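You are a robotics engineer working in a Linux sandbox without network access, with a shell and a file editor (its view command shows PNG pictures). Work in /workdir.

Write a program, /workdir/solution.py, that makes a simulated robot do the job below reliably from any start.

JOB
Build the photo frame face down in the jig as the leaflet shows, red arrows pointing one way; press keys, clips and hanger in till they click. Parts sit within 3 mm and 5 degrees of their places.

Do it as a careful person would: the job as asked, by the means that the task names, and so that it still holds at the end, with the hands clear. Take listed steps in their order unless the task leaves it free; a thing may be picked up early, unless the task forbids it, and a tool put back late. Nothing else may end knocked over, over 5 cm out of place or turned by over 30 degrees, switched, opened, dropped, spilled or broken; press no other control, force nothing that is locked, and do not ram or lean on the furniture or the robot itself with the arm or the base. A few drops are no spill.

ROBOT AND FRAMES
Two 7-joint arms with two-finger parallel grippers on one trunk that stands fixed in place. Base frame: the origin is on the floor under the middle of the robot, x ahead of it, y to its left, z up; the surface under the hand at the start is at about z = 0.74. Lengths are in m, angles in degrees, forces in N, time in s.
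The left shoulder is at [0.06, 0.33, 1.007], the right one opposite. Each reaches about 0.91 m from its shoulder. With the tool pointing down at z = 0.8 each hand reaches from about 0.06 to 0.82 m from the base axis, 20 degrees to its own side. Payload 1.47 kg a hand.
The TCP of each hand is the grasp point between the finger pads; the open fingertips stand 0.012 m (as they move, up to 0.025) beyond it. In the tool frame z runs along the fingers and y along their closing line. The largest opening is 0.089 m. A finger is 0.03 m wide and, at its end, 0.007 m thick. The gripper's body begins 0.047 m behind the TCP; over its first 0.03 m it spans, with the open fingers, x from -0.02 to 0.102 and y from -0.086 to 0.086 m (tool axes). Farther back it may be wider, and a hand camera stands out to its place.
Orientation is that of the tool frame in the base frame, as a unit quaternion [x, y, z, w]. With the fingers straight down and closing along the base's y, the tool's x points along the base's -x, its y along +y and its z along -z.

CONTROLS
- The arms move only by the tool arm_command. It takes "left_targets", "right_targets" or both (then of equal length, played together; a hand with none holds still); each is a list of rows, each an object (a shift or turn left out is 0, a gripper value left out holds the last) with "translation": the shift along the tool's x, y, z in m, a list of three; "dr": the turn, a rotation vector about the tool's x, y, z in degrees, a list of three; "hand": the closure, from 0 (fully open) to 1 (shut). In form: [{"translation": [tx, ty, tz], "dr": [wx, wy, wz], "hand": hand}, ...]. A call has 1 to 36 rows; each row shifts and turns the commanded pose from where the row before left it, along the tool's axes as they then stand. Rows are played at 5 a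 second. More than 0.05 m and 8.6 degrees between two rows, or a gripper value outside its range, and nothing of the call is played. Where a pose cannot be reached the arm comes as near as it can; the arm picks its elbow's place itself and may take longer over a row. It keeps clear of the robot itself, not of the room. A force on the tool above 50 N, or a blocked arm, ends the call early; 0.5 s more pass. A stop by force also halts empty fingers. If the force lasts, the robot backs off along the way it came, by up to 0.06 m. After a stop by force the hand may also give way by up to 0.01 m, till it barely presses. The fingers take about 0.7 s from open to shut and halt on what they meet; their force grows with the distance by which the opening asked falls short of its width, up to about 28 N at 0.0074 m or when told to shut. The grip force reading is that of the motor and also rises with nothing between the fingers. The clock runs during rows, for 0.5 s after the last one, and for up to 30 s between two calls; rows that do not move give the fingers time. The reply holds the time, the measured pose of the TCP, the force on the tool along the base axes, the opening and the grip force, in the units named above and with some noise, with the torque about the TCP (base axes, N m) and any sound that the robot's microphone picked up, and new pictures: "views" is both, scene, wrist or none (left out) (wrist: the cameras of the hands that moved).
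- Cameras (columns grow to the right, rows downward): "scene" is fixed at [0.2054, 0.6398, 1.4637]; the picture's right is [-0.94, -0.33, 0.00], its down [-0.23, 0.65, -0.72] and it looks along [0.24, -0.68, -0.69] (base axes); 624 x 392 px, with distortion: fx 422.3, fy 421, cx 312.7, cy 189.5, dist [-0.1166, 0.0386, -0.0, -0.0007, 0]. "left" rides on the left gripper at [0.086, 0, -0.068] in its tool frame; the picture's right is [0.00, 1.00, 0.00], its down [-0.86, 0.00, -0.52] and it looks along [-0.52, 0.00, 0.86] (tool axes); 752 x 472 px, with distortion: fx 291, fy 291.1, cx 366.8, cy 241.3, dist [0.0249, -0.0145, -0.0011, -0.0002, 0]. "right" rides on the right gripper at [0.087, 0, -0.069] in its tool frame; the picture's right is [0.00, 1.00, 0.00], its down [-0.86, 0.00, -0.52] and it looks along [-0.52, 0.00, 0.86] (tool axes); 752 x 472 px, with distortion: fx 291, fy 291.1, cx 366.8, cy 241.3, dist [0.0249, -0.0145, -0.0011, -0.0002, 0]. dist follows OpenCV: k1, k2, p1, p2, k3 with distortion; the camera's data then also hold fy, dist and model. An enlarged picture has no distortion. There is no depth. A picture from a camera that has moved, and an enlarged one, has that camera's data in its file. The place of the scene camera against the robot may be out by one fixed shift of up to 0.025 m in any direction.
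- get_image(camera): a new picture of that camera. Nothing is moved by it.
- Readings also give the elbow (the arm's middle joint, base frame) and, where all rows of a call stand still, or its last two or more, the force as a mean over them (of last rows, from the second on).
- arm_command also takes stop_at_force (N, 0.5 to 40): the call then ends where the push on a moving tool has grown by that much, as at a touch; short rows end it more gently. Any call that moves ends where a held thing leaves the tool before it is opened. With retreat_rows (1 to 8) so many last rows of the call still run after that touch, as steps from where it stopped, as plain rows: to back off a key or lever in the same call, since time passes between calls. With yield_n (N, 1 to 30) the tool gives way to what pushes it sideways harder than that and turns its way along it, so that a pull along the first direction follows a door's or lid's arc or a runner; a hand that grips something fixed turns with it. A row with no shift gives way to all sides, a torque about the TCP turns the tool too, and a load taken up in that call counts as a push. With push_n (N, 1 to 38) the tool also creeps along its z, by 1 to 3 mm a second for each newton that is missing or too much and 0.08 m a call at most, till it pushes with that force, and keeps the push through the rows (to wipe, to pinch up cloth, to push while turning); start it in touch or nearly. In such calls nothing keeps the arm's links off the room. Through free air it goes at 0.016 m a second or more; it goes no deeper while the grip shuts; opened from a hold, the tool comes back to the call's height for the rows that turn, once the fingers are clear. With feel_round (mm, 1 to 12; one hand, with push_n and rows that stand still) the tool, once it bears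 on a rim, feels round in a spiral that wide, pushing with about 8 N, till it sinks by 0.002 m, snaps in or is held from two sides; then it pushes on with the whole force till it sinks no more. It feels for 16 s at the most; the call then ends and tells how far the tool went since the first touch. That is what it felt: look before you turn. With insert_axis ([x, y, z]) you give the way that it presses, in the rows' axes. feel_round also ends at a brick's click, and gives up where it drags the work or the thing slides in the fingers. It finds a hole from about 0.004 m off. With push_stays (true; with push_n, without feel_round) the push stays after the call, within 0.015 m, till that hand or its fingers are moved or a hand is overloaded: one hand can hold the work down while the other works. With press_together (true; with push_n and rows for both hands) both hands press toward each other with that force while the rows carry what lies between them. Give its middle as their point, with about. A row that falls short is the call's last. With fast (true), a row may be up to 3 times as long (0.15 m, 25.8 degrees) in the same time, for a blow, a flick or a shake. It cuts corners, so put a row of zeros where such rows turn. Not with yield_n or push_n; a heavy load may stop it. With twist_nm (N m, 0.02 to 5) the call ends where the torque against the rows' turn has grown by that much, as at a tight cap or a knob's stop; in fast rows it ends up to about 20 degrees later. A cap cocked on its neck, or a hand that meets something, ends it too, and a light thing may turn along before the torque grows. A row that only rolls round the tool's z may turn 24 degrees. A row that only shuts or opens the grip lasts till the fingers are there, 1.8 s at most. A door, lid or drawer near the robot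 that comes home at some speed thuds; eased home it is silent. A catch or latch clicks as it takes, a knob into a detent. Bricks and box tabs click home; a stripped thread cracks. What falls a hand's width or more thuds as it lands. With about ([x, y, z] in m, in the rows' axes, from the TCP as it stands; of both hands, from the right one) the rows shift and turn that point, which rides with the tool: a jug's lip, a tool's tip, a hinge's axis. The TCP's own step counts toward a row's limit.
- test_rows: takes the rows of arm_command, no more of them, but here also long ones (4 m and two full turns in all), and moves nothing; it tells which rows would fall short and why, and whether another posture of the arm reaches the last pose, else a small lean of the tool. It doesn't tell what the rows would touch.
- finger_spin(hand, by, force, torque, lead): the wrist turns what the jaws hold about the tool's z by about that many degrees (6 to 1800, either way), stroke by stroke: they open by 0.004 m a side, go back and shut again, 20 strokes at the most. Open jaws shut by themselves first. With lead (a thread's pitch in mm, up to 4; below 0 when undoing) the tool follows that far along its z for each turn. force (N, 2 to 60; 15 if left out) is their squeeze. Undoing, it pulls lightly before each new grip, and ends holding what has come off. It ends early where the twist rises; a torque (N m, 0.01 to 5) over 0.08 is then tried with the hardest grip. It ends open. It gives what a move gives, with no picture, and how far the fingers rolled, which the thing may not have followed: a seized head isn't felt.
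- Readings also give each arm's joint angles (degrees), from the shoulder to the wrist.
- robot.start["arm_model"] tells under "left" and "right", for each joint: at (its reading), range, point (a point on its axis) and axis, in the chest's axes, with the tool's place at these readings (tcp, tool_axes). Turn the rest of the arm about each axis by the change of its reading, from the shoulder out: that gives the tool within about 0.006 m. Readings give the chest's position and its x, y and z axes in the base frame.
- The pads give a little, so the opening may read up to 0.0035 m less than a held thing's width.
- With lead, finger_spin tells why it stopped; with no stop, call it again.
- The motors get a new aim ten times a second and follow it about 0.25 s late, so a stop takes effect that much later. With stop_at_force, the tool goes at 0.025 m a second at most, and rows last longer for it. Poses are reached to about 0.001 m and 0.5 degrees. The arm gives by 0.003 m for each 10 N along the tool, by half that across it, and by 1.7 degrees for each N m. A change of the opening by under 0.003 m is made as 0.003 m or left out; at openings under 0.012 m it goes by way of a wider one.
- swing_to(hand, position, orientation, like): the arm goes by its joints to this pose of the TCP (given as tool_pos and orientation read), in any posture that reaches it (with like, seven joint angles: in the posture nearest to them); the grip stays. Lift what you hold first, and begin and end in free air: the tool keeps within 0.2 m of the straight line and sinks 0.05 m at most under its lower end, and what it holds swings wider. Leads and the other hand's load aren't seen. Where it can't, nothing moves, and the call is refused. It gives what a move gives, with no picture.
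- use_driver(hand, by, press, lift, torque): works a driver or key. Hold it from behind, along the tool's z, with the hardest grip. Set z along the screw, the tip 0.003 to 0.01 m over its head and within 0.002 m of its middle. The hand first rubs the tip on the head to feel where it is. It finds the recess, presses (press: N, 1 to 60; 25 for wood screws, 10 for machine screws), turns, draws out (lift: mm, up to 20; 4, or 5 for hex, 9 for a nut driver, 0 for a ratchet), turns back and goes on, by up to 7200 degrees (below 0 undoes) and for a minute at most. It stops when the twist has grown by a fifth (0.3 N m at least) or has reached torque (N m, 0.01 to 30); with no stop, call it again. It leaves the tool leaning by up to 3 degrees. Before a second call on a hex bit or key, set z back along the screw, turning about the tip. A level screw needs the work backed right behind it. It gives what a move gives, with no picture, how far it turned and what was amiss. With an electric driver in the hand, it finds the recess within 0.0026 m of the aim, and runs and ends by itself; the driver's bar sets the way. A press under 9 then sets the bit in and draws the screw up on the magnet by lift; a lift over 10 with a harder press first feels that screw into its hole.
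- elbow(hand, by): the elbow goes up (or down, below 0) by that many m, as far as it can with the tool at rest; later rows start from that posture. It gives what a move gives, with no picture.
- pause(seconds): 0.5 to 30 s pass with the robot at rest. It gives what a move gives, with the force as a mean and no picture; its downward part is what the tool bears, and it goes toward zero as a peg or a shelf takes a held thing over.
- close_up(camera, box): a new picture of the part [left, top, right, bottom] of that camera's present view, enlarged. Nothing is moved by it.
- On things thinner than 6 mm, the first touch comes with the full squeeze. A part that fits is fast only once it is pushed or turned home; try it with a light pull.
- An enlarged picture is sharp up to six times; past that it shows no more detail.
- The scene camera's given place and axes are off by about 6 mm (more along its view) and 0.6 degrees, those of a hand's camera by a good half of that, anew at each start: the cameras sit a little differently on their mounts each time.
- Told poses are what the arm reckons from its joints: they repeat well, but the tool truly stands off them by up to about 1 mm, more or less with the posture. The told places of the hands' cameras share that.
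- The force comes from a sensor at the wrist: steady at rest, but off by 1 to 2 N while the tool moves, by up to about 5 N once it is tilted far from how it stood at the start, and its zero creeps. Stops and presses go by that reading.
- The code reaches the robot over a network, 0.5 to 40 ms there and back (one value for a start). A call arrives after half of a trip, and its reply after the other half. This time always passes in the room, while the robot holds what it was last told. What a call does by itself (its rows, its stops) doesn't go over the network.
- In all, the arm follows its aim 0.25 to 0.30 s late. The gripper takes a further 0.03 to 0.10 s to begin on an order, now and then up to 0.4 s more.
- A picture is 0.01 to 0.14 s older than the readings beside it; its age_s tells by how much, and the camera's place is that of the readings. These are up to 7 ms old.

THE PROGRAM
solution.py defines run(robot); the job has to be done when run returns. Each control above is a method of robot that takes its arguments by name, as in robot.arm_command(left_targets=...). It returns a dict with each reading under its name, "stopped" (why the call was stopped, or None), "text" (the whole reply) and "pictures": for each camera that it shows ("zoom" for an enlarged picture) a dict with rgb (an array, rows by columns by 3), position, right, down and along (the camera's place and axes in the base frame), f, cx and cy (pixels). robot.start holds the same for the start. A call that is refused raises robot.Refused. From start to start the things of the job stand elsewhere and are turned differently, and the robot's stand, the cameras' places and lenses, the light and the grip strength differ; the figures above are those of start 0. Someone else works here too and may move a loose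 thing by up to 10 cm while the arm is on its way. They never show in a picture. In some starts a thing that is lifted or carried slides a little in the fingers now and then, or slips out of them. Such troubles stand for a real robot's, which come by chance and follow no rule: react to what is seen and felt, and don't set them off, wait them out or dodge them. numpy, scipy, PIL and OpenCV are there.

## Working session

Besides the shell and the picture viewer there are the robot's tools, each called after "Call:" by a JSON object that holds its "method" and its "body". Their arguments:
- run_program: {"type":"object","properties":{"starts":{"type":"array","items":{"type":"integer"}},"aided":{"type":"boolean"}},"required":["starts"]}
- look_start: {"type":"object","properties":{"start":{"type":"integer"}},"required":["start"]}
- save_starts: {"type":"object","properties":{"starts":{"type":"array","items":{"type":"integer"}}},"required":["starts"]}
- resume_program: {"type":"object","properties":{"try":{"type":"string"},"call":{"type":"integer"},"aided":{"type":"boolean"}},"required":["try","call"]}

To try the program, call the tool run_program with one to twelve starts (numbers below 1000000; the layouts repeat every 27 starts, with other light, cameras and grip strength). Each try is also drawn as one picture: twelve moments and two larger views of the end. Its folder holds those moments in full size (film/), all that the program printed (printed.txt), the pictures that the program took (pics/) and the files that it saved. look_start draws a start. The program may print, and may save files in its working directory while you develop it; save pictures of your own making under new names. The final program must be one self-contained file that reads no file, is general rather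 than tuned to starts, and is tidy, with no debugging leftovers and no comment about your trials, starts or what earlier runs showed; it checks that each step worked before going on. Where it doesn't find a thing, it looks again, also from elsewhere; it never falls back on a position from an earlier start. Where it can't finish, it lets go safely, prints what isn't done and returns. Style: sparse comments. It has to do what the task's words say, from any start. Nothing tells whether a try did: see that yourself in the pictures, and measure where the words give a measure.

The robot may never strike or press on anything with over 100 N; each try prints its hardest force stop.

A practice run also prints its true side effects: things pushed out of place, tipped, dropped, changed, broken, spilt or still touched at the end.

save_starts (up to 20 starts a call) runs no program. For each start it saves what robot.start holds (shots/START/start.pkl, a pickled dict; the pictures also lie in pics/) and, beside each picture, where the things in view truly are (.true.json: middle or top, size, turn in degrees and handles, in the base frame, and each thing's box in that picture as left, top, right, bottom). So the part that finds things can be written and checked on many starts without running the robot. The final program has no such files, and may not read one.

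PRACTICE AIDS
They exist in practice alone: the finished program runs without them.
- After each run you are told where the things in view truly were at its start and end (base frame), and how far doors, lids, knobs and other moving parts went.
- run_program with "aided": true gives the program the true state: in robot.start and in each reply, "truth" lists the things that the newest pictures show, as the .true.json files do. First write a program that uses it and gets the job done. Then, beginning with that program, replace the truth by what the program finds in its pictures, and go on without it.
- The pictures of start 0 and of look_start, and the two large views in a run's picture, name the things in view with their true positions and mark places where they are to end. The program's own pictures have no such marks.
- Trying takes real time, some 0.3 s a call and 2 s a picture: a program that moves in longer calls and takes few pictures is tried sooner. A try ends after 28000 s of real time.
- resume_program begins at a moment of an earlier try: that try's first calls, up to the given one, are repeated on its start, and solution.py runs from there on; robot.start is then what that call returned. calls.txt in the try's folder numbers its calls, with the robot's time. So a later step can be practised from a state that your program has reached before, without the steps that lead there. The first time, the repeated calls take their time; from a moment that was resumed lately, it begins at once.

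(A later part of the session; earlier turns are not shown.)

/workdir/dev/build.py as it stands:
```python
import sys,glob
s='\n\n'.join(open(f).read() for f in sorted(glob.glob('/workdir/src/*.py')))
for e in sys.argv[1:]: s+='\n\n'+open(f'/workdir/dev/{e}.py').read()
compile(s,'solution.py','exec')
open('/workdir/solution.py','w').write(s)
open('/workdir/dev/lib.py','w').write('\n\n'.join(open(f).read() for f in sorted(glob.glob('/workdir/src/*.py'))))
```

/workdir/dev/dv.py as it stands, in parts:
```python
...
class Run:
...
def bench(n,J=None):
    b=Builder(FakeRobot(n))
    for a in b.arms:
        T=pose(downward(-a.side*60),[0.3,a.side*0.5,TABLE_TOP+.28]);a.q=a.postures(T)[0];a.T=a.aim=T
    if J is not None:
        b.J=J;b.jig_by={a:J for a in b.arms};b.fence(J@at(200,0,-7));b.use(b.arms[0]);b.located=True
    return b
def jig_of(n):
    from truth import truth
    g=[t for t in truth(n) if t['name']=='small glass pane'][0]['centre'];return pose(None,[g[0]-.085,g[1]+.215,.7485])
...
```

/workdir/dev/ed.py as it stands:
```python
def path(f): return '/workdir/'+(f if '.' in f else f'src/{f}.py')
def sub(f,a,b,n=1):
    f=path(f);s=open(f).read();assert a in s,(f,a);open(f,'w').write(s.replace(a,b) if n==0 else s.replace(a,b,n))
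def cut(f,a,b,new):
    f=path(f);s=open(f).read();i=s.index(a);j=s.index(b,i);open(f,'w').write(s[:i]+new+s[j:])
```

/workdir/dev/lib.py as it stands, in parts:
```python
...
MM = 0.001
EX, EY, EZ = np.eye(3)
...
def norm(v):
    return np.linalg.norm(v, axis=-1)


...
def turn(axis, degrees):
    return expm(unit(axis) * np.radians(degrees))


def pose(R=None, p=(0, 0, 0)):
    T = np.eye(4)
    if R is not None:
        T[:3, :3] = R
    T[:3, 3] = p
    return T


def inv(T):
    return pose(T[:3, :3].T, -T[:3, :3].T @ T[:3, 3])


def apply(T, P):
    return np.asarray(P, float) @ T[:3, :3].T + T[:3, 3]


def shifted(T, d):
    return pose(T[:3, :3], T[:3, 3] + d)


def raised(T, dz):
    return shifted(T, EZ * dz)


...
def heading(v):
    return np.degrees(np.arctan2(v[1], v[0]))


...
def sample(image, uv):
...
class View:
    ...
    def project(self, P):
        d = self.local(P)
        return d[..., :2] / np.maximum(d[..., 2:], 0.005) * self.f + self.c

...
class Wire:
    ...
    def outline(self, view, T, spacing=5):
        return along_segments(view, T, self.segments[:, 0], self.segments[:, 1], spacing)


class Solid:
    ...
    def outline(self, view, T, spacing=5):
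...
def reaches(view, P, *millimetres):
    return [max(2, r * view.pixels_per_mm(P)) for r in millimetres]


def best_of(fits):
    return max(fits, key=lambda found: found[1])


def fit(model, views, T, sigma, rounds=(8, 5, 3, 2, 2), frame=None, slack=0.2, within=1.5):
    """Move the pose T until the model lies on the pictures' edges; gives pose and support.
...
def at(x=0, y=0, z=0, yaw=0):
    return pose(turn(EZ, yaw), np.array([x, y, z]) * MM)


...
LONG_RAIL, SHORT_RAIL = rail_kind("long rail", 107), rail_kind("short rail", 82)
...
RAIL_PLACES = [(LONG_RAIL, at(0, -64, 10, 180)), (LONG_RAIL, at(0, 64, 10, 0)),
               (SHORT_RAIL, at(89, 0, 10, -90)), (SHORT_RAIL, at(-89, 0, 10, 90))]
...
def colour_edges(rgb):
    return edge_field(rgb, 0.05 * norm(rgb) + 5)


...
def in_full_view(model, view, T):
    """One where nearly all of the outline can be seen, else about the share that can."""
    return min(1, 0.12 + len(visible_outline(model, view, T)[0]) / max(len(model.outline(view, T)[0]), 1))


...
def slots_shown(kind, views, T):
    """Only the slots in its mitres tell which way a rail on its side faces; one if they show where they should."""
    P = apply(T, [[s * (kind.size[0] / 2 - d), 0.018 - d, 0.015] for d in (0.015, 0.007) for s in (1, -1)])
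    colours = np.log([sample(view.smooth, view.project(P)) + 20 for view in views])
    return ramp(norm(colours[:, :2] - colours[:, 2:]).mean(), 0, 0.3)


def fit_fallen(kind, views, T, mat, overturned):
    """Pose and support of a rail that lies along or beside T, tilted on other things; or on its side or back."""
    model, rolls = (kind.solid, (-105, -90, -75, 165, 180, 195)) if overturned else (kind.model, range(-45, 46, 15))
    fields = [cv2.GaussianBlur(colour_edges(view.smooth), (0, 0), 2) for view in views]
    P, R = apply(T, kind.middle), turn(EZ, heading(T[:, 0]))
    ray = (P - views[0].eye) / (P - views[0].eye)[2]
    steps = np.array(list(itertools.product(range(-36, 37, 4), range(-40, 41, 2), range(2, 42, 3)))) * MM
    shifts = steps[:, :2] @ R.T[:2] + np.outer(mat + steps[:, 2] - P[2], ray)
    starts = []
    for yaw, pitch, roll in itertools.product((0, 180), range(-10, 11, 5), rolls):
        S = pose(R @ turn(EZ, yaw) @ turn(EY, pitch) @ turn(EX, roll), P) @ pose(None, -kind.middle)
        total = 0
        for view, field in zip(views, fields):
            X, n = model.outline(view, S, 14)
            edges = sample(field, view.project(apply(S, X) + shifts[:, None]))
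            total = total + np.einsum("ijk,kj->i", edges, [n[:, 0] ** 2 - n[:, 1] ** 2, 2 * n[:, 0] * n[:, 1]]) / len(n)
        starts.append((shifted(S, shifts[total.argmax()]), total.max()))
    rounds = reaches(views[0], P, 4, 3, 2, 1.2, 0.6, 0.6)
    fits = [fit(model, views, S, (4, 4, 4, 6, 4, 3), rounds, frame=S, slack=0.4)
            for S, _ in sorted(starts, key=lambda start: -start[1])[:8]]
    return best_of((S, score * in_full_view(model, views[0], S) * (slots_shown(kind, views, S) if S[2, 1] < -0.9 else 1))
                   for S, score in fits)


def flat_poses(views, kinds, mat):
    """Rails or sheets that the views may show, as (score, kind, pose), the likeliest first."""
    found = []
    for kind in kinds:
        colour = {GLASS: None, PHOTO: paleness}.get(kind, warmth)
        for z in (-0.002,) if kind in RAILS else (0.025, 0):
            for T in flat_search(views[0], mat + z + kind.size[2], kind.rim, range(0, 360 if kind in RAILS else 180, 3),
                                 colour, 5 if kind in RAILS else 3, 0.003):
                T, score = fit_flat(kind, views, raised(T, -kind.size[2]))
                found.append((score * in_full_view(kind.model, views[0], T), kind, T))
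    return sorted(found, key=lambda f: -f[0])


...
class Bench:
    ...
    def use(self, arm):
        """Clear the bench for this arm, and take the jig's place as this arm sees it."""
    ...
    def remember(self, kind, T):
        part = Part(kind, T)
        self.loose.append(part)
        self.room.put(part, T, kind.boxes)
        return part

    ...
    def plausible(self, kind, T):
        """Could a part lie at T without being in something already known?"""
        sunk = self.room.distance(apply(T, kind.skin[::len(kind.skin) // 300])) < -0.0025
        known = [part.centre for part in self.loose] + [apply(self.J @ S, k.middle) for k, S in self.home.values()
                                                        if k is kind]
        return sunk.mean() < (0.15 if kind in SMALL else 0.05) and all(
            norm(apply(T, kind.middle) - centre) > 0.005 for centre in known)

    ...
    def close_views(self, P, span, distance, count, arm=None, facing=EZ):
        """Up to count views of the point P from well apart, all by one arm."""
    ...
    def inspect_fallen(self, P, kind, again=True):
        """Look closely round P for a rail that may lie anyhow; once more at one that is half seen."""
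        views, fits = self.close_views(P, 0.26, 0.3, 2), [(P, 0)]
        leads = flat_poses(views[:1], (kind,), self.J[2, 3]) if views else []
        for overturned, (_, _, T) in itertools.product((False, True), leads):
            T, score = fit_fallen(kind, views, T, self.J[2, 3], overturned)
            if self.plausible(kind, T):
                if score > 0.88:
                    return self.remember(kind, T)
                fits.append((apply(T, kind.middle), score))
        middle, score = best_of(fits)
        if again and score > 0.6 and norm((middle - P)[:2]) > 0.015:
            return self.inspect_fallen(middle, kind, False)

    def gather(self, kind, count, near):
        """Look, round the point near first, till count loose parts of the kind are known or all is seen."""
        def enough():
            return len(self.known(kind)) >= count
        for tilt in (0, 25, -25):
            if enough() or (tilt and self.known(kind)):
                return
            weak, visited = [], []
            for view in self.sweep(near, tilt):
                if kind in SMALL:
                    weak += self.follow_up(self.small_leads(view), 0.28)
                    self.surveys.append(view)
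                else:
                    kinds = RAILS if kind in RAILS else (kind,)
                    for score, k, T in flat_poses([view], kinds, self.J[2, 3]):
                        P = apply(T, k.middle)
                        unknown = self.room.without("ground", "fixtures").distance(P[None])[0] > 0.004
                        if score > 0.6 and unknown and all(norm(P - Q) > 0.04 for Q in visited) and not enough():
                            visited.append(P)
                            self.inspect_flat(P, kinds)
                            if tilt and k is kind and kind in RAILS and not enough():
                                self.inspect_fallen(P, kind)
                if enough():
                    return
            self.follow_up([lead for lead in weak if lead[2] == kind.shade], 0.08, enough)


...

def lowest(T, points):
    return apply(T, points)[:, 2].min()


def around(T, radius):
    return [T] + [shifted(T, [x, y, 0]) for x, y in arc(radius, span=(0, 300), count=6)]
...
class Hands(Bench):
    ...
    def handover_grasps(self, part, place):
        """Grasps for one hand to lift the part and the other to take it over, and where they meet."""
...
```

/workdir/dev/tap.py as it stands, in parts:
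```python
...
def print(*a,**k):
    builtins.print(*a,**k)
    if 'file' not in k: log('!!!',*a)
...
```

```bash
cd /workdir/dev && cat > t2.py <<'EOF'
from ed import *
cut('f_find','def fit_fallen(','def flat_poses(','''def fit_fallen(kind, views, T, mat, overturned):
    """Pose and support of a rail that lies along or beside T, tilted on other things; or on its side or back."""
    model, rolls = (kind.solid, (-105, -90, -75, 165, 180, 195)) if overturned else (kind.model, range(-45, 46, 15))
    fields = [cv2.GaussianBlur(colour_edges(view.smooth), (0, 0), 2) for view in views]
    P, R = apply(T, kind.middle), turn(EZ, heading(T[:, 0]))
    ray = (P - views[0].eye) / (P - views[0].eye)[2]
    steps = np.array(list(itertools.product(range(-36, 37, 4), range(-40, 41, 2), range(0, 34, 3)))) * MM
    shifts = steps[:, :2] @ R.T[:2] + np.outer(steps[:, 2], ray)
    starts = []
    for yaw, pitch, roll in itertools.product((0, 180), range(-10, 11, 5), rolls):
        S = pose(R @ turn(EZ, yaw) @ turn(EY, pitch) @ turn(EX, roll), P) @ pose(None, -kind.middle)
        S, total = shifted(S, ray * (mat - lowest(S, kind.solid.points))), 0
        for view, field in zip(views, fields):
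            X, n = model.outline(view, S, 14)
            edges = sample(field, view.project(apply(S, X) + shifts[:, None]))
            total = total + np.einsum("ijk,kj->i", edges, [n[:, 0] ** 2 - n[:, 1] ** 2, 2 * n[:, 0] * n[:, 1]]) / len(n)
        starts.append((shifted(S, shifts[total.argmax()]), total.max()))
    rounds, fits = reaches(views[0], P, 4, 3, 2, 1.2, 0.6, 0.6), []
    for S, _ in sorted(starts, key=lambda start: -start[1])[:10]:
        S, score = fit(model, views, S, (4, 4, 4, 6, 4, 3), rounds, frame=S, slack=0.4)
        score *= in_full_view(model, views[0], S) * (slots_shown(kind, views, S) if S[2, 1] < -0.9 else 1)
        fits.append((S, score * (0.96 if overturned else 1)))
    return best_of(fits)


''')
sub('h_hands','''def lowest(T, points):
    return apply(T, points)[:, 2].min()


''','')
sub('a_base','''def shifted(T, d):''','''def lowest(T, points):
    return apply(T, points)[:, 2].min()


def shifted(T, d):''')
EOF
cat ed.py; python3 t2.py; cd ..; python3 dev/build.py tap; cat > dev/t3.py <<'EOF'
import sys,time;sys.path.insert(0,'/workdir/dev')
from dv import *
import lib
for name,pairs in (('046_start266',((53,54),(56,57))),('040_start218',((9,10),))):
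  r=Run(name);J=r.extra;k=LONG_RAIL
  for pair in pairs:
    vs=[r.view(i) for i in pair]
    for sc,_,T in flat_poses(vs[:1],(k,),J[2,3]):
        o=[];t=time.time()
        for ov in (False,True):
            S,s=fit_fallen(k,vs,T,J[2,3],ov);o+=[round(s,2),(apply(inv(J)@S,k.middle)*1000).round(),round(heading(S[:,0])),S[2,:3]]
        print(pair,round(sc,2),*o,'%.0fs'%(time.time()-t))
EOF
python3 dev/t3.py
```

```text
def path(f): return '/workdir/'+(f if '.' in f else f'src/{f}.py')
def sub(f,a,b,n=1):
    f=path(f);s=open(f).read();assert a in s,(f,a);open(f,'w').write(s.replace(a,b) if n==0 else s.replace(a,b,n))
def cut(f,a,b,new):
    f=path(f);s=open(f).read();i=s.index(a);j=s.index(b,i);open(f,'w').write(s[:i]+new+s[j:])
(53, 54) 0.89 0.71 [-49.  95.  17.] -1 [-0.09 -0.74  0.66] 0.93 [-48. 126.  19.] -2 [-0.   -1.    0.02] 7s
(53, 54) 0.62 0.83 [-48. 133.  23.] 178 [ 0.02 -0.74  0.68] 0.93 [-48. 126.  19.] -2 [-0.   -1.    0.02] 6s
(53, 54) 0.58 0.63 [-113.    3.   18.] 90 [ 0.   -0.82  0.57] 0.69 [-117.   -4.   24.] 90 [ 0.   -0.97  0.25] 6s
(53, 54) 0.49 0.56 [-49. 107.  25.] 6 [-0.   -0.73  0.68] 0.59 [-46. 117.  17.] 6 [ 0.01 -0.98  0.19] 6s
(53, 54) 0.0 0.8 [  0. -64.  20.] -179 [-0.    0.01  1.  ] 0.78 [ -3. -59.  31.] 1 [ 0.   -0.29 -0.96] 7s
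(56, 57) 0.7 0.83 [-57. 134.  22.] 178 [ 0.01 -0.74  0.67] 0.96 [-48. 125.  20.] -2 [-0.01 -1.   -0.01] 8s
(56, 57) 0.61 0.49 [ 34. 238.   8.] 0 [-0.01  0.04  1.  ] 0.47 [ 34. 236.  11.] 180 [-0.01  0.04 -1.  ] 8s
(56, 57) 0.56 0.84 [-54. 134.  16.] 178 [ 0.01 -0.72  0.69] 0.95 [-48. 125.  20.] -2 [-0.01 -1.   -0.01] 8s
(56, 57) 0.33 0.58 [-118.    6.   33.] 90 [-0.   -0.77  0.63] 0.51 [-117.  -10.   21.] -90 [-0.   -0.96 -0.27] 8s
(56, 57) 0.32 0.49 [-48. 114.  14.] 172 [0.05 0.75 0.65] 0.57 [-48. 113.  14.] -10 [-0.02 -1.   -0.08] 8s
(9, 10) 0.73 0.96 [-43. 277.  27.] 68 [-0.15 -0.07  0.99] 0.86 [-43. 277.  26.] -112 [ 0.15 -0.08 -0.99] 7s
(9, 10) 0.54 0.43 [ 39. 243.  11.] 180 [ 0. -0.  1.] 0.46 [ 17. 238.  15.] 0 [-0.    0.07 -1.  ] 8s
(9, 10) 0.53 0.59 [ 15. 117.  20.] 180 [-0.   -0.82  0.57] 0.57 [-19.  87.  25.] 0 [ 0.   -0.21 -0.98] 7s
(9, 10) 0.47 0.55 [-65. 238.  36.] -112 [0.15 0.14 0.98] 0.59 [-63. 234.  30.] 68 [-0.15 -0.23 -0.96] 7s
(9, 10) 0.32 0.54 [ 39. 116.  18.] 180 [ 0.01 -0.82  0.58] 0.44 [25. 83. 18.] -1 [-0.02 -0.21 -0.98] 8s
```

```bash
cd /workdir/dev && cat > t2.py <<'EOF'
from ed import *
cut('g_bench','''        views, fits = self.close_views(P, 0.26, 0.3, 2), [(P, 0)]''','''    def gather(''','''        views, best = self.close_views(P, 0.26, 0.3, 2), (pose(None, P), 0)
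        for _, _, lead in flat_poses(views[:1], (kind,), self.J[2, 3]) if views else []:
            if best[1] < 0.92:
                fits = [fit_fallen(kind, views, lead, self.J[2, 3], overturned) for overturned in (False, True)]
                best = best_of([best] + [found for found in fits if self.plausible(kind, found[0])])
        T, score = best
        if score > 0.88:
            self.remember(kind, T)
        elif again and score > 0.6 and norm((T[:3, 3] - P)[:2]) > 0.015:
            self.inspect_fallen(apply(T, kind.middle), kind, False)

''')
sub('f_find','''            X, n = model.outline(view, S, 14)
            edges = sample(field, view.project(apply(S, X) + shifts[:, None]))
            total = total + np.einsum("ijk,kj->i", edges, [n[:, 0] ** 2 - n[:, 1] ** 2, 2 * n[:, 0] * n[:, 1]]) / len(n)
''','''            X, n = model.outline(view, S, 14)
            edges, (u, v) = sample(field, view.project(apply(S, X) + shifts[:, None])), n.T
            total = total + np.einsum("ijk,kj->i", edges, [u * u - v * v, 2 * u * v]) / len(n)
''')
EOF
python3 t2.py; cd ..; python3 dev/build.py tap; cat > dev/t3.py <<'EOF'
import sys,time;sys.path.insert(0,'/workdir/dev')
from dv import *
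import lib
rng=np.random.default_rng(0)
for n in (23,4,3,20):
  for roll in (-90,180):
    for kind,pl in ((LONG_RAIL,1),(SHORT_RAIL,2),(SHORT_RAIL,3)):
      for (x,y,yaw) in ((-48,126,-2),(-30,220,rng.uniform(0,360)),(-20,300,rng.uniform(0,360))):
        if kind is SHORT_RAIL and y==126: x,y,yaw=0,0,rng.uniform(0,360)
        J=jig_of(n);b=bench(n,J)
        for i in range(pl): b.home[str(i)]=RAIL_PLACES[i]
        b.use(b.arms[0])
        S=J@at(x,y,0,yaw)@pose(turn(EX,roll))@pose(None,-kind.middle);S=raised(S,J[2,3]+(.01 if y==0 else 0)-lowest(S,kind.solid.points))
        if not b.plausible(kind,S): continue
        p=b.remember(kind,S);t=time.time();plan=b.handover_grasps(p,RAIL_PLACES[pl][1])
        print(n,roll,kind.name,pl,(x,y,round(yaw)),plan and (plan[0].arm.name,round(plan[0].width*1000),(plan[0].G[:3,3]*1000).round(),plan[0].G[:3,2],(plan[1].G[:3,3]*1000).round(),plan[1].G[:3,2]),'%.0fs'%(time.time()-t),flush=True)
EOF
timeout 550 python3 dev/t3.py
```

```text
23 -90 long rail 1 (-48, 126, -2) ('left', 20, array([-34.,  -8.,  10.]), array([0., 1., 0.]), array([34.,  3., 39.]), array([ 0.,  0., -1.])) 0s
23 -90 long rail 1 (-30, 220, 229) ('left', 20, array([34., -8., 10.]), array([0., 1., 0.]), array([-34.,   3.,  39.]), array([ 0.,  0., -1.])) 1s
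23 -90 long rail 1 (-20, 300, 97) ('left', 20, array([34., -8., 10.]), array([0., 1., 0.]), array([-34.,   3.,  39.]), array([ 0.,  0., -1.])) 0s
23 -90 short rail 2 (0, 0, 293) ('right', 20, array([24., -8., 10.]), array([0., 1., 0.]), array([-34.,   3.,  39.]), array([ 0.,  0., -1.])) 1s
23 -90 short rail 2 (-30, 220, 15) ('left', 20, array([-34.,  -8.,  10.]), array([0., 1., 0.]), array([34.,  3., 39.]), array([ 0.,  0., -1.])) 0s
23 -90 short rail 2 (-20, 300, 6) ('left', 20, array([-34.,  -8.,  10.]), array([0., 1., 0.]), array([34.,  3., 39.]), array([ 0.,  0., -1.])) 0s
23 -90 short rail 3 (0, 0, 263) ('right', 20, array([-24.,  -8.,  10.]), array([0., 1., 0.]), array([34.,  3., 39.]), array([ 0.,  0., -1.])) 1s
23 -90 short rail 3 (-30, 220, 329) ('left', 20, array([-34.,  -8.,  10.]), array([0., 1., 0.]), array([34.,  3., 39.]), array([ 0.,  0., -1.])) 0s
23 -90 short rail 3 (-20, 300, 218) ('left', 20, array([34., -8., 10.]), array([0., 1., 0.]), array([-34.,   3.,  39.]), array([ 0.,  0., -1.])) 1s
23 180 long rail 1 (-48, 126, -2) ('left', 36, array([-18.,   0., -12.]), array([0.17, 0.  , 0.98]), array([34.,  3., 39.]), array([ 0.,  0., -1.])) 1s
23 180 long rail 1 (-30, 220, 196) ('left', 36, array([34.,  0., -8.]), array([0., 0., 1.]), array([-34.,   3.,  39.]), array([ 0.,  0., -1.])) 0s
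23 180 long rail 1 (-20, 300, 337) ('left', 36, array([-34.,   0.,  -8.]), array([0., 0., 1.]), array([34.,  3., 39.]), array([ 0.,  0., -1.])) 0s
23 180 short rail 2 (0, 0, 309) ('right', 36, array([19.,  0., -8.]), array([0., 0., 1.]), array([-34.,   3.,  39.]), array([ 0.,  0., -1.])) 0s
23 180 short rail 2 (-30, 220, 294) ('left', 36, array([-34.,   0.,  -8.]), array([0., 0., 1.]), array([34.,  3., 39.]), array([ 0.,  0., -1.])) 0s
23 180 short rail 2 (-20, 300, 1) ('left', 36, array([-34.,   0.,  -8.]), array([0., 0., 1.]), array([34.,  3., 39.]), array([ 0.,  0., -1.])) 0s
23 180 short rail 3 (0, 0, 63) ('right', 36, array([-19.,   0.,  -8.]), array([0., 0., 1.]), array([34.,  3., 39.]), array([ 0.,  0., -1.])) 0s
23 180 short rail 3 (-30, 220, 12) ('left', 36, array([-34.,   0.,  -8.]), array([0., 0., 1.]), array([34.,  3., 39.]), array([ 0.,  0., -1.])) 0s
23 180 short rail 3 (-20, 300, 263) ('left', 36, array([34.,  0., -8.]), array([0., 0., 1.]), array([-34.,   3.,  39.]), array([ 0.,  0., -1.])) 0s
4 -90 long rail 1 (-48, 126, -2) ('left', 20, array([34., -8., 10.]), array([0., 1., 0.]), array([-34.,   3.,  39.]), array([ 0.,  0., -1.])) 0s
4 -90 long rail 1 (-30, 220, 311) ('left', 20, array([34., -8., 10.]), array([0., 1., 0.]), array([-34.,   3.,  39.]), array([ 0.,  0., -1.])) 1s
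4 -90 long rail 1 (-20, 300, 195) ('left', 20, array([34., -8., 10.]), array([0., 1., 0.]), array([-34.,   3.,  39.]), array([ 0.,  0., -1.])) 0s
4 -90 short rail 2 (0, 0, 10) ('left', 20, array([-34.,  -8.,  10.]), array([0., 1., 0.]), array([33.,  3., 42.]), array([-0.34,  0.  , -0.94])) 1s
4 -90 short rail 2 (-30, 220, 108) ('left', 20, array([-34.,  -8.,  10.]), array([0., 1., 0.]), array([33.,  3., 42.]), array([-0.34,  0.  , -0.94])) 1s
4 -90 short rail 2 (-20, 300, 152) ('left', 20, array([-34.,  -8.,  10.]), array([0., 1., 0.]), array([33.,  3., 42.]), array([-0.34,  0.  , -0.94])) 1s
4 -90 short rail 3 (0, 0, 233) ('left', 20, array([24., -8., 10.]), array([0., 1., 0.]), array([-34.,   3.,  39.]), array([ 0.,  0., -1.])) 1s
4 -90 short rail 3 (-30, 220, 45) ('left', 20, array([-34.,  -8.,  10.]), array([0., 1., 0.]), array([34.,  3., 39.]), array([ 0.,  0., -1.])) 1s
4 -90 short rail 3 (-20, 300, 241) ('left', 20, array([34., -8., 10.]), array([0., 1., 0.]), array([-34.,   3.,  39.]), array([ 0.,  0., -1.])) 0s
4 180 long rail 1 (-48, 126, -2) ('left', 36, array([-18.,   0., -12.]), array([0.17, 0.  , 0.98]), array([-38.,   3.,  41.]), array([ 0.17,  0.  , -0.98])) 1s
4 180 long rail 1 (-30, 220, 222) ('left', 36, array([34.,  0., -8.]), array([0., 0., 1.]), array([-34.,   3.,  39.]), array([ 0.,  0., -1.])) 0s
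4 180 long rail 1 (-20, 300, 138) ('left', 36, array([34.,  0., -8.]), array([0., 0., 1.]), array([-34.,   3.,  39.]), array([ 0.,  0., -1.])) 0s
4 180 short rail 2 (0, 0, 247) ('left', 36, array([-19.,   0.,  -8.]), array([0., 0., 1.]), array([33.,  3., 42.]), array([-0.34,  0.  , -0.94])) 0s
4 180 short rail 2 (-30, 220, 359) ('left', 36, array([-34.,   0.,  -8.]), array([0., 0., 1.]), array([33.,  3., 42.]), array([-0.34,  0.  , -0.94])) 0s
4 180 short rail 2 (-20, 300, 353) ('left', 36, array([-34.,   0.,  -8.]), array([0., 0., 1.]), array([33.,  3., 42.]), array([-0.34,  0.  , -0.94])) 0s
4 180 short rail 3 (0, 0, 140) ('left', 36, array([19.,  0., -8.]), array([0., 0., 1.]), array([-34.,   3.,  39.]), array([ 0.,  0., -1.])) 0s
4 180 short rail 3 (-30, 220, 234) ('left', 36, array([34.,  0., -8.]), array([0., 0., 1.]), array([-34.,   3.,  39.]), array([ 0.,  0., -1.])) 0s
4 180 short rail 3 (-20, 300, 248) ('left', 36, array([34.,  0., -8.]), array([0., 0., 1.]), array([-34.,   3.,  39.]), array([ 0.,  0., -1.])) 0s
3 -90 long rail 1 (-48, 126, -2) ('left', 20, array([-34.,  -8.,  10.]), array([0., 1., 0.]), array([34.,  3., 39.]), array([ 0.,  0., -1.])) 0s
3 -90 long rail 1 (-30, 220, 49) ('left', 20, array([34., -8., 10.]), array([0., 1., 0.]), array([-34.,   3.,  39.]), array([ 0.,  0., -1.])) 1s
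3 -90 long rail 1 (-20, 300, 260) ('left', 20, array([34., -8., 10.]), array([0., 1., 0.]), array([-34.,   3.,  39.]), array([ 0.,  0., -1.])) 0s
3 -90 short rail 2 (0, 0, 175) ('left', 20, array([-34.,  -8.,  10.]), array([0., 1., 0.]), array([34.,  3., 39.]), array([ 0.,  0., -1.])) 0s
3 -90 short rail 2 (-30, 220, 189) ('left', 20, array([-34.,  -8.,  10.]), array([0., 1., 0.]), array([34.,  3., 39.]), array([ 0.,  0., -1.])) 0s
3 -90 short rail 2 (-20, 300, 112) ('left', 20, array([-34.,  -8.,  10.]), array([0., 1., 0.]), array([34.,  3., 39.]), array([ 0.,  0., -1.])) 0s
3 -90 short rail 3 (0, 0, 129) ('left', 20, array([24., -8., 10.]), array([0., 1., 0.]), array([-34.,   3.,  39.]), array([ 0.,  0., -1.])) 1s
3 -90 short rail 3 (-30, 220, 320) ('left', 20, array([-34.,  -8.,  10.]), array([0., 1., 0.]), array([34.,  3., 39.]), array([ 0.,  0., -1.])) 1s
3 -90 short rail 3 (-20, 300, 336) ('left', 20, array([-34.,  -8.,  10.]), array([0., 1., 0.]), array([34.,  3., 39.]), array([ 0.,  0., -1.])) 0s
3 180 long rail 1 (-48, 126, -2) ('left', 36, array([-18.,   0., -12.]), array([0.17, 0.  , 0.98]), array([34.,  3., 39.]), array([ 0.,  0., -1.])) 1s
3 180 long rail 1 (-30, 220, 206) ('left', 36, array([34.,  0., -8.]), array([0., 0., 1.]), array([-34.,   3.,  39.]), array([ 0.,  0., -1.])) 0s
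3 180 long rail 1 (-20, 300, 116) ('left', 36, array([34.,  0., -8.]), array([0., 0., 1.]), array([-34.,   3.,  39.]), array([ 0.,  0., -1.])) 0s
3 180 short rail 2 (0, 0, 141) ('left', 36, array([-19.,   0.,  -8.]), array([0., 0., 1.]), array([34.,  3., 39.]), array([ 0.,  0., -1.])) 0s
3 180 short rail 2 (-30, 220, 214) ('left', 36, array([-34.,   0.,  -8.]), array([0., 0., 1.]), array([34.,  3., 39.]), array([ 0.,  0., -1.])) 0s
3 180 short rail 2 (-20, 300, 122) ('left', 36, array([-34.,   0.,  -8.]), array([0., 0., 1.]), array([34.,  3., 39.]), array([ 0.,  0., -1.])) 0s
3 180 short rail 3 (0, 0, 224) ('left', 36, array([19.,  0., -8.]), array([0., 0., 1.]), array([-34.,   3.,  39.]), array([ 0.,  0., -1.])) 0s
3 180 short rail 3 (-30, 220, 320) ('left', 36, array([-34.,   0.,  -8.]), array([0., 0., 1.]), array([34.,  3., 39.]), array([ 0.,  0., -1.])) 0s
3 180 short rail 3 (-20, 300, 82) ('left', 36, array([34.,  0., -8.]), array([0., 0., 1.]), array([-34.,   3.,  39.]), array([ 0.,  0., -1.])) 0s
20 -90 long rail 1 (-48, 126, -2) ('left', 20, array([34., -8., 10.]), array([0., 1., 0.]), array([-34.,   3.,  39.]), array([ 0.,  0., -1.])) 0s
20 -90 long rail 1 (-30, 220, 30) ('left', 20, array([34., -8., 10.]), array([0., 1., 0.]), array([-34.,   3.,  39.]), array([ 0.,  0., -1.])) 0s
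20 -90 long rail 1 (-20, 300, 300) ('left', 20, array([34., -8., 10.]), array([0., 1., 0.]), array([-34.,   3.,  39.]), array([ 0.,  0., -1.])) 0s
20 -90 short rail 2 (0, 0, 316) ('left', 20, array([-34., -20.,  10.]), array([0., 1., 0.]), array([34.,  3., 39.]), array([ 0.,  0., -1.])) 1s
20 -90 short rail 2 (-30, 220, 283) ('left', 20, array([34., -8., 10.]), array([0., 1., 0.]), array([-34.,   3.,  39.]), array([ 0.,  0., -1.])) 0s
20 -90 short rail 2 (-20, 300, 86) ('left', 20, array([-34.,  -8.,  10.]), array([0., 1., 0.]), array([34.,  3., 39.]), array([ 0.,  0., -1.])) 0s
20 -90 short rail 3 (0, 0, 54) ('left', 20, array([24., -8., 10.]), array([0., 1., 0.]), array([-34.,   3.,  39.]), array([ 0.,  0., -1.])) 1s
20 -90 short rail 3 (-30, 220, 21) ('left', 20, array([34., -8., 10.]), array([0., 1., 0.]), array([-34.,   3.,  39.]), array([ 0.,  0., -1.])) 0s
20 -90 short rail 3 (-20, 300, 121) ('left', 20, array([-34.,  -8.,  10.]), array([0., 1., 0.]), array([34.,  3., 39.]), array([ 0.,  0., -1.])) 0s
20 180 long rail 1 (-48, 126, -2) ('left', 36, array([-18.,   0., -12.]), array([0.17, 0.  , 0.98]), array([34.,  3., 39.]), array([ 0.,  0., -1.])) 1s
20 180 long rail 1 (-30, 220, 162) ('left', 36, array([-34.,   0.,  -8.]), array([0., 0., 1.]), array([34.,  3., 39.]), array([ 0.,  0., -1.])) 0s
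20 180 long rail 1 (-20, 300, 287) ('left', 36, array([34.,  0., -8.]), array([0., 0., 1.]), array([-34.,   3.,  39.]), array([ 0.,  0., -1.])) 0s
20 180 short rail 2 (0, 0, 146) ('left', 36, array([24.,  0., -8.]), array([0., 0., 1.]), array([-34.,   3.,  39.]), array([ 0.,  0., -1.])) 0s
20 180 short rail 2 (-30, 220, 83) ('left', 36, array([-34.,   0.,  -8.]), array([0., 0., 1.]), array([34.,  3., 39.]), array([ 0.,  0., -1.])) 0s
20 180 short rail 2 (-20, 300, 19) ('left', 36, array([34.,  0., -8.]), array([0., 0., 1.]), array([-34.,   3.,  39.]), array([ 0.,  0., -1.])) 0s
20 180 short rail 3 (0, 0, 209) ('left', 36, array([24.,  0., -8.]), array([0., 0., 1.]), array([-34.,   3.,  39.]), array([ 0.,  0., -1.])) 0s
20 180 short rail 3 (-30, 220, 71) ('left', 36, array([34.,  0., -8.]), array([0., 0., 1.]), array([-34.,   3.,  39.]), array([ 0.,  0., -1.])) 0s
20 180 short rail 3 (-20, 300, 33) ('left', 36, array([34.,  0., -8.]), array([0., 0., 1.]), array([-34.,   3.,  39.]), array([ 0.,  0., -1.])) 0s
```

```bash
cd /workdir && sed -n 95,400p src/c_arm.py; cat dev/e15.py; cat dev/slips.py
```

```text
    def corners(self):
        signs = np.array(list(itertools.product((-1, 1), repeat=3)))
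        return [apply(T, signs * half) for boxes in self.named.values() for T, half in boxes]

    def near(self, P, horizon):
        if self._all is None:
            boxes = [b for group in self.named.values() for b in group]
            T, half = np.reshape([b[0] for b in boxes], (-1, 4, 4)), np.reshape([b[1] for b in boxes], (-1, 3))
            self._all = T[:, :3, :3], T[:, :3, 3], half, np.einsum("nij,nj->ni", np.abs(T[:, :3, :3]), half)
        R, centre, half, extent = self._all
        near = ((centre - extent < P.max(0) + horizon) & (centre + extent > P.min(0) - horizon)).all(1)
        return R[near], centre[near, None], half[near, None]

    def distance(self, P, horizon=0.1):
        """Signed distance of each point to the nearest box, at most horizon."""
        R, centre, half = self.near(P, horizon)
        d = np.abs((P[None] - centre) @ R) - half
        return (norm(np.maximum(d, 0)) + np.minimum(d.max(2), 0)).min(0, initial=horizon)

    def hide(self, eye, P):
        """Which of the points lie behind a box, seen from eye?"""
        R, centre, half = self.near(np.vstack([P, eye]), 0)
        start, ray = (eye - centre) @ R, (P - eye)[None] @ R + 1e-9
        half = np.sign(ray) * np.maximum(half - 0.0004, 0.0002)
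        enter, leave = ((-half - start) / ray).max(2), ((half - start) / ray).min(2)
        return ((enter < leave) & (enter > 0) & (enter < 1 - 0.0012 / norm(P - eye))).any(0)


class FingerEdges:
    """Edges of the hand's own fingers, by which its camera's true mount is found."""
    shade = "dark"
    ONE = np.array([[[10, 0, -0.85], [-10, 0, -0.95]], [[-14.5, 0, -5], [-14.45, 0, -18]],
                    [[16.1, 6.95, -9], [16.1, 6.95, -4]], [[16.1, 6, -2.1], [16.1, 3, -2.1]]]) * MM

    def outline(self, view, T, spacing=5):
        one = self.ONE + [0, view.gap / 2, fingertip(view.gap) + 0.00016]
        both = np.vstack([one, one[:, ::-1] * [1, -1, 1]])
        X, n = along_segments(view, T, both[:, 0], both[:, 1], spacing / 2)
        outer = X[:, 0] > 0.0155
        inside = np.column_stack([0.016 * outer, X[:, 1] + np.sign(X[:, 1]) * np.where(outer, -0.0035, 0.0035),
                                  np.full(len(X), fingertip(view.gap) - 0.012)])
        away = view.project(apply(T, X)) - view.project(apply(T, inside))
        return X, n * np.sign(np.sum(away * n, 1))[:, None]


# ---------------------------------------------------------------- one arm

def subdivide(path, step, degrees):
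    out = []
    for A, B in zip(path, path[1:]):
        n = int(max(1, np.ceil(max(norm(A[:3, 3] - B[:3, 3]) / step, angle(A, B) / degrees) - 1e-6)))
        out += [between(A, B, (i + 1) / n) for i in range(n)]
    return out


def sweep(A, B, extra_roll=0):
    """Poses from A to B that lean by the shortest way and roll about the tool's z."""
    pivot = np.cross(A[:3, 2], B[:3, 2])
    lean = unit(pivot) * np.arctan2(norm(pivot), A[:3, 2] @ B[:3, 2])
    rest = (expm(lean) @ A[:3, :3]).T @ B[:3, :3]
    roll = heading(rest[:, 0])
    roll -= extra_roll * np.sign(roll)
    n = int(np.ceil(max(abs(roll), np.degrees(norm(lean)), 1) / 30))
    return [pose(expm(s * lean) @ A[:3, :3] @ turn(EZ, s * roll), A[:3, 3] + s * (B[:3, 3] - A[:3, 3]))
            for s in np.linspace(0, 1, n + 1)]


class Arm:
    RADII = np.array([0.06] * 9 + [0.052, 0.048, 0.044, 0.044])
    BERTHS = np.array([0.115] * 3 + [0.1, 0.085] + [0.07] * 4 + [0.075, 0.07, 0.055, 0.05])

    def __init__(self, robot, name, room, air):
        self.robot, self.name, self.room, self.air = robot, name, room, air
        self.side = 1 if name == "left" else -1
        self.other = None
        start = robot.start
        model = start["arm_model"][name]
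        chest = pose(axes(*np.array(start["chest axes"])[1:]), start["chest position"])
        self.joint_axes = unit(model["axis"]) @ chest[:3, :3].T
        self.joint_points = apply(chest, model["point"])
        self.model_q = np.array(model["at"], float)
        self.model_T = chest @ pose(axes(*np.array(model["tool_axes"])[1:]), model["tcp"])
        self.low, self.high = np.array(model["range"], float).T
        self.shoulder = self.joint_points[0]
        self.held = self.in_hand = None
        self.clicks, self.tried, self.hindered = 0, [], []
        self.read(start)
        self.aim, self.lens = self.T, start["pictures"][name]
        self.mount = self.true_mount = inv(self.T) @ camera_pose(self.lens)

    def read(self, reply):
        def value(key):
            return np.array(reply[f"{self.name}_{key}"], float)
        self.T = pose(Rotation.from_quat(value("orientation")).as_matrix(), value("tool_pos"))
        self.q, self.force, self.torque = value("joint angles"), value("wrist_force"), value("wrist_torque")
        self.gap = float(value("finger_gap"))
        self.clicks += any(line.startswith("heard") and ("snap" in line or "click" in line)
                           for line in reply.get("text", "").splitlines())

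    def share(self, reply):
        self.read(reply)
        self.other.read(reply)

    def outline(self, gap):
        """Points on the hand and on what it holds, in the tool's frame."""
        if self.held is None:
            return hand_skin(gap)
        load = np.vstack([self.held.solid.points, self.held.skin[::60]])
        return np.vstack([hand_skin(gap), apply(self.in_hand, load)])

    def reluctance(self, T):
        """Grows with the way to the grasp pose T and with each try at it; endless once it was hindered twice."""
        tries, hindered = [sum(norm(T[:3, 3] - old[:3, 3]) < 0.008 and angle(T, old) < 15 for old in poses)
                           for poses in (self.tried, self.hindered)]
        return np.inf if hindered > 1 else 0.5 * (norm(T[:3, 3] - self.shoulder) + tries + hindered)

    # ---- kinematics

    def chain(self, q):
        """Tool pose, Jacobian and joint points at the joint angles q."""
        R, p = np.eye(3), np.zeros(3)
        A, P = np.empty((7, 3)), np.empty((7, 3))
        for i, a in enumerate(np.radians(q - self.model_q)):
            A[i], P[i] = R @ self.joint_axes[i], R @ self.joint_points[i] + p
            R = R @ expm(self.joint_axes[i] * a)
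            p = P[i] - R @ self.joint_points[i]
        T = pose(R, p) @ self.model_T
        return T, np.vstack([np.cross(A, T[:3, 3] - P).T, A.T]), P

    def converge(self, q, goal, rounds, tidy=False):
        """Least-motion steps to the goal, as the arm takes them; tidy also brings the elbow up."""
        for i in range(rounds + 1):
            T, J, _ = self.chain(q)
            e = np.r_[goal[:3, 3] - T[:3, 3], cv2.Rodrigues(goal[:3, :3] @ T[:3, :3].T)[0][:, 0]]
            pulling = tidy and i < rounds - 6
            if norm(e[:3]) < 4e-4 and norm(e[3:]) < 3e-3 and not pulling:
                return q
            gain = J.T @ np.linalg.inv(J @ J.T + 1e-4 * np.eye(6))
            dq = np.degrees(gain @ e)
            if pulling:
                wish = np.clip(q, self.low + 25, self.high - 25) - q
                wish[2] -= 0.5 * q[2]
                dq += 0.5 * (wish - gain @ (J @ wish))
            q = q + dq * min(1, 25 / (np.abs(dq).max() + 1e-9))
            if tidy:
                q[6] = wrap(q[6])
        return None

    def margin(self, q):
        return min((q - self.low).min(), (self.high - q).min())

    def strain(self, q):
        """How awkward a posture is: near the joints' ends, stretched out, or with a low elbow."""
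        _, J, P = self.chain(q)
        out = unit(P[4] - P[0])
        bend, top = [unit(v - out * (v @ out)) for v in (P[3] - P[0], EZ)]
        return (ramp(-self.margin(q), -30, 0) ** 2 + ramp(norm(P[4] - P[0]), 0.6, 0.65) ** 2
                + ramp(-np.linalg.svd(J, compute_uv=False)[-1], -0.06, 0) ** 2 + 1.5 * (1 - bend @ top))

    def sound(self, q):
        return q is not None and self.margin(q) > 2 and q[3] > 36

    def balls(self, q):
        """Centres of the balls (RADII) that cover the arm's links; the arms give each other wider BERTHS."""
        T, _, P = self.chain(q)
        return np.vstack([np.linspace(P[0], P[3], 4)[:3], np.linspace(P[3], P[4], 7)[:6], P[4], P[6],
                          apply(T, [[0, 0, -0.245], [0, 0, -0.2]])])

    def postures(self, T):
        """Sound joint angles for the pose T, the least awkward first."""
        wrist = backed(T, 0.247)[:3, 3] - self.shoulder
        if norm(wrist) > 0.725:
            return []
        found = []
        for roll, pitch in ((0, 60), (70, 70), (-70, 70)):
            seed = np.array([-self.side * heading(wrist), 10, 0, 100, roll, pitch, 0])
            twist = heading((self.chain(seed)[0][:3, :3].T @ T[:3, :3])[:, 0])
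            seed[6] = -self.side * twist
            q = self.converge(seed, T, 24, tidy=True)
            if self.sound(q) and all(np.abs(q - known).max() > 20 for known in found) and self.clear_of_base(q, T):
                found.append(q)
            if found and T[2, 2] < -0.9:
                break
        return sorted(found, key=self.strain)

    def clear_of_base(self, q, T):
        balls = self.balls(q)
        column = self.shoulder - np.outer([0.07, 0.14, 0.21], EZ)
        fixed = np.vstack([column, column * [1, -1, 1], balls[:3]])
        upper_arm = self.other.shoulder + np.outer([0, 0.09, 0.18, 0.27], EZ)
        points = apply(T, hand_skin(0.04))
        return (cdist(points, fixed).min() > 0.085 and cdist(balls[9:], fixed).min() > 0.125
                and cdist(points, upper_arm).min() > 0.15 and cdist(balls, upper_arm).min() > 0.22)

    def links_clear(self, q):
        return (self.air.distance(self.balls(q)[3:]) - self.RADII[3:]).min() > 0.005

    def clear(self, q, T, gap, spacing):
        """Do hand, load and links keep their distance from the bench and the other arm?"""
        points, balls, other = apply(T, self.outline(gap)), self.balls(q), self.other
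        if self.air.distance(points, 0.03).min() < spacing or not self.clear_of_base(q, T) or not self.links_clear(q):
            return False
        theirs = other.balls(other.q)
        their_hand = Boxes().put("hand", other.T, hand_blocks(other.gap))
        return ((cdist(balls, theirs) - self.BERTHS - self.BERTHS[:, None]).min() > 0.012
                and (cdist(points, theirs) - self.BERTHS).min() > 0.012
                and (their_hand.distance(balls, 0.2) - self.BERTHS).min() > 0.012
                and their_hand.distance(points, 0.03).min() > spacing)

    def rehearse(self, q, path, gap=None, spacing=0.008):
        """Joint angles after the path, or None; with a gap, also looks for collisions."""
        for A, B in zip(path, path[1:]):
            for T in subdivide([A, B], 0.025, 10):
                q = self.converge(q, T, 5)
                if not self.sound(q) or (gap is not None and not self.clear(q, T, gap, spacing)):
                    return None
            if not self.clear_of_base(q, B):
                return None
        return q

    def posture_for(self, path):
        """A posture at the path's first pose from which the arm can follow all of it."""
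        return next((q for q in self.postures(path[0]) if self.rehearse(q, path) is not None), None)

    def aloft(self, T, way, gap, least=0.0):
        """The pose T, moved along way until hand and load are in free air."""
        points = apply(T, self.outline(gap))
        for d in np.arange(least, 0.25, 0.005):
            if self.air.distance(points + way * d, 0.02).min() > 0.01:
                return shifted(T, way * d)
        raise NoWay(f"no free air over {T[:3, 3].round(3)}")

    # ---- motion

    def play(self, poses, gaps=None, bearing=False, **options):
        """One row for each pose; tells why the arm stopped. A tool that is bearing on something lags its aim."""
        rows = []
        for i, T in enumerate(poses):
            step = inv(poses[i - 1] if i else self.aim) @ T
            rows.append({"translation": step[:3, 3].tolist(), "dr": np.degrees(logm(step)).tolist()})
            if gaps is not None:
                rows[-1]["hand"] = closure(gaps[i])
        try:
            reply = self.robot.arm_command(**{self.name + "_targets": rows}, **options)
        except self.robot.Refused as refusal:
            raise NoWay(f"{self.name} arm refused: {refusal}") from refusal
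        self.share(reply)
        self.aim, stopped = poses[-1], reply["stopped"]
        if stopped or not bearing:
            if stopped or "push_n" in options or norm(self.T[:3, 3] - self.aim[:3, 3]) > 0.004:
                self.aim = pose(self.aim[:3, :3], self.T[:3, 3])
            if angle(self.T, self.aim) > 1.2:
                self.aim = pose(self.T[:3, :3], self.aim[:3, 3])
        if stopped and "left the tool" in stopped:
            self.rest()
            self.check_hold()
            done = self.nearest(poses)
            return self.play(poses[done:], gaps and gaps[done:], bearing, **options)
        return stopped

    def nearest(self, poses):
        return int(np.argmin([norm(T[:3, 3] - self.T[:3, 3]) + angle(T, self.T) * MM for T in poses]))

    def check_hold(self):
        if self.held is not None and self.gap < 0.0009:
            raise Failed(f"the {self.held.name} slipped out")

    def follow(self, path, gap=None, step=0.03, degrees=7.5, still=0):
        poses = subdivide([self.aim] + list(path), step, degrees)
        poses = [between(self.aim, poses[0], 0.4)] + poses[:-1] + [between(([self.aim] + poses)[-2], poses[-1], 0.7)]
        poses += [path[-1]] * (1 + still)
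        for i in range(0, len(poses), 36):
            part = poses[i:i + 36]
            stopped = self.play(part, None if gap is None else [gap] * len(part))
            if stopped:
                raise Failed(f"{self.name} arm stopped: {stopped}")
            if norm(self.T[:3, 3] - part[-1][:3, 3]) > 0.012:
                self.play(subdivide([self.aim] + poses[self.nearest(poses)::-1][:12], step, degrees)[:36])
                raise NoWay(f"{self.name} arm fell short of {part[-1][:3, 3].round(3)}")

    def settle(self, T, tolerance=0.0004, tries=4):
        """Take out what the joints' friction leaves between the tool and the pose T."""
        for i in range(tries):
            miss = T[:3, 3] - self.T[:3, 3]
            if norm(miss) < tolerance and angle(T, self.T) < 0.35:
                return
            R = self.aim[:3, :3] if angle(T, self.T) < 0.35 else T[:3, :3] @ self.T[:3, :3].T @ self.aim[:3, :3]
            self.play([pose(R, self.aim[:3, 3] + miss * (1 if norm(miss) > 0.0015 else 0.6))])

    def set_gap(self, gap, rows=3):
        self.play([self.aim] * rows, [gap] * rows)

    def rest(self, seconds=0.5):
        self.share(self.robot.pause(seconds=seconds))

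    def touch(self, way, force, step=0.001):
        """Go along the vector way until the push has grown by force; tells whether it has."""
        poses = subdivide([self.aim, shifted(self.aim, way)], max(step, norm(way) / 36), 8)
        return bool(self.play(poses, bearing=True, stop_at_force=force))

    def ease(self):
        """Take the load off the tool by aiming it where it is."""
        if norm(self.T[:3, 3] - self.aim[:3, 3]) > 0.0008:
            self.play(subdivide([self.aim, pose(self.aim[:3, :3], self.T[:3, 3])], 0.005, 8), bearing=True)

def _run(robot):
    CAP[0]=robot.start['time']+600
    b=Builder(robot);b.home.update(list(STEPS[0].items())[:3]);b.locate();b.stocked=True
    b.last_seen=apply(b.J,[-.089,.002,.014])
    b.step(STEPS[0]);print(list(b.home))
import glob,re,sys
import numpy as np
np.set_printoptions(precision=0,suppress=True)
def vec(s): return np.array(s.split(),float)
for f in sorted(glob.glob('/workdir/runs/0[2-9][0-9]_start*/log.txt')):
    if int(f.split('/')[-2][:3])<26: continue
    L=open(f).read().split('\n');calls={}
    for l in open(f.replace('log.txt','calls.txt')):
        p=l.split()
        if len(p)>2 and p[0].isdigit(): calls[int(p[0])]=float(p[1])
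    for i,l in enumerate(L):
        if 'slipped out' in l:
            j=next((j for j in range(i,0,-1) if re.match(r'\s*> (pick|take_sheet)',L[j])),None)
            if j is None: continue
            lift=next((x for x in L[j:i] if '[12]' in x),None);stop=next((x for x in L[j:i][::-1] if 'left the tool' in x),None)
            g=re.search(r'w([\d.]+)',L[j]);ho=any('> hand_over' in x for x in L[j:i]);put=any('> put_' in x for x in L[j:i])
            def pos(x): m=re.search(r'# (\d+) \w +\[[\d. ]*\] \[([^\]]*)\]',x);return int(m[1]),vec(m[2])
            s=''
            if lift and stop:
                (a,P),(b,Q)=pos(lift),pos(stop);s=f"calls+{b-a} dt {calls.get(b,0)-calls.get(a,0):.1f} moved {Q-P} z{Q[2]:.0f} {'thud' if 'thud' in stop else ''} row {re.search(r'in row (.d*.)',stop)[1] if 'in row' in stop else ''}"
            nx=next((x for x in L[i:] if re.match(r'\s*< inspect_(small|fallen) <',x) or x.startswith('> pick')),'')
            ex=next((x for x in L[i:i+3] if re.match(r'\s*> inspect_(small|fallen)',x)),'')
            def p3(x):
                m=re.search(r'\[([-\d. ]+)\]',x);return vec(m[1]) if m else np.zeros(3)*np.nan
            print(f.split('/')[-2],l.split('the ')[1].split(' slipped')[0],g and g[1],'HO'*ho,'PUT'*put,s,'| from',p3(L[j]),'exp',p3(ex),'found',p3(nx))
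```

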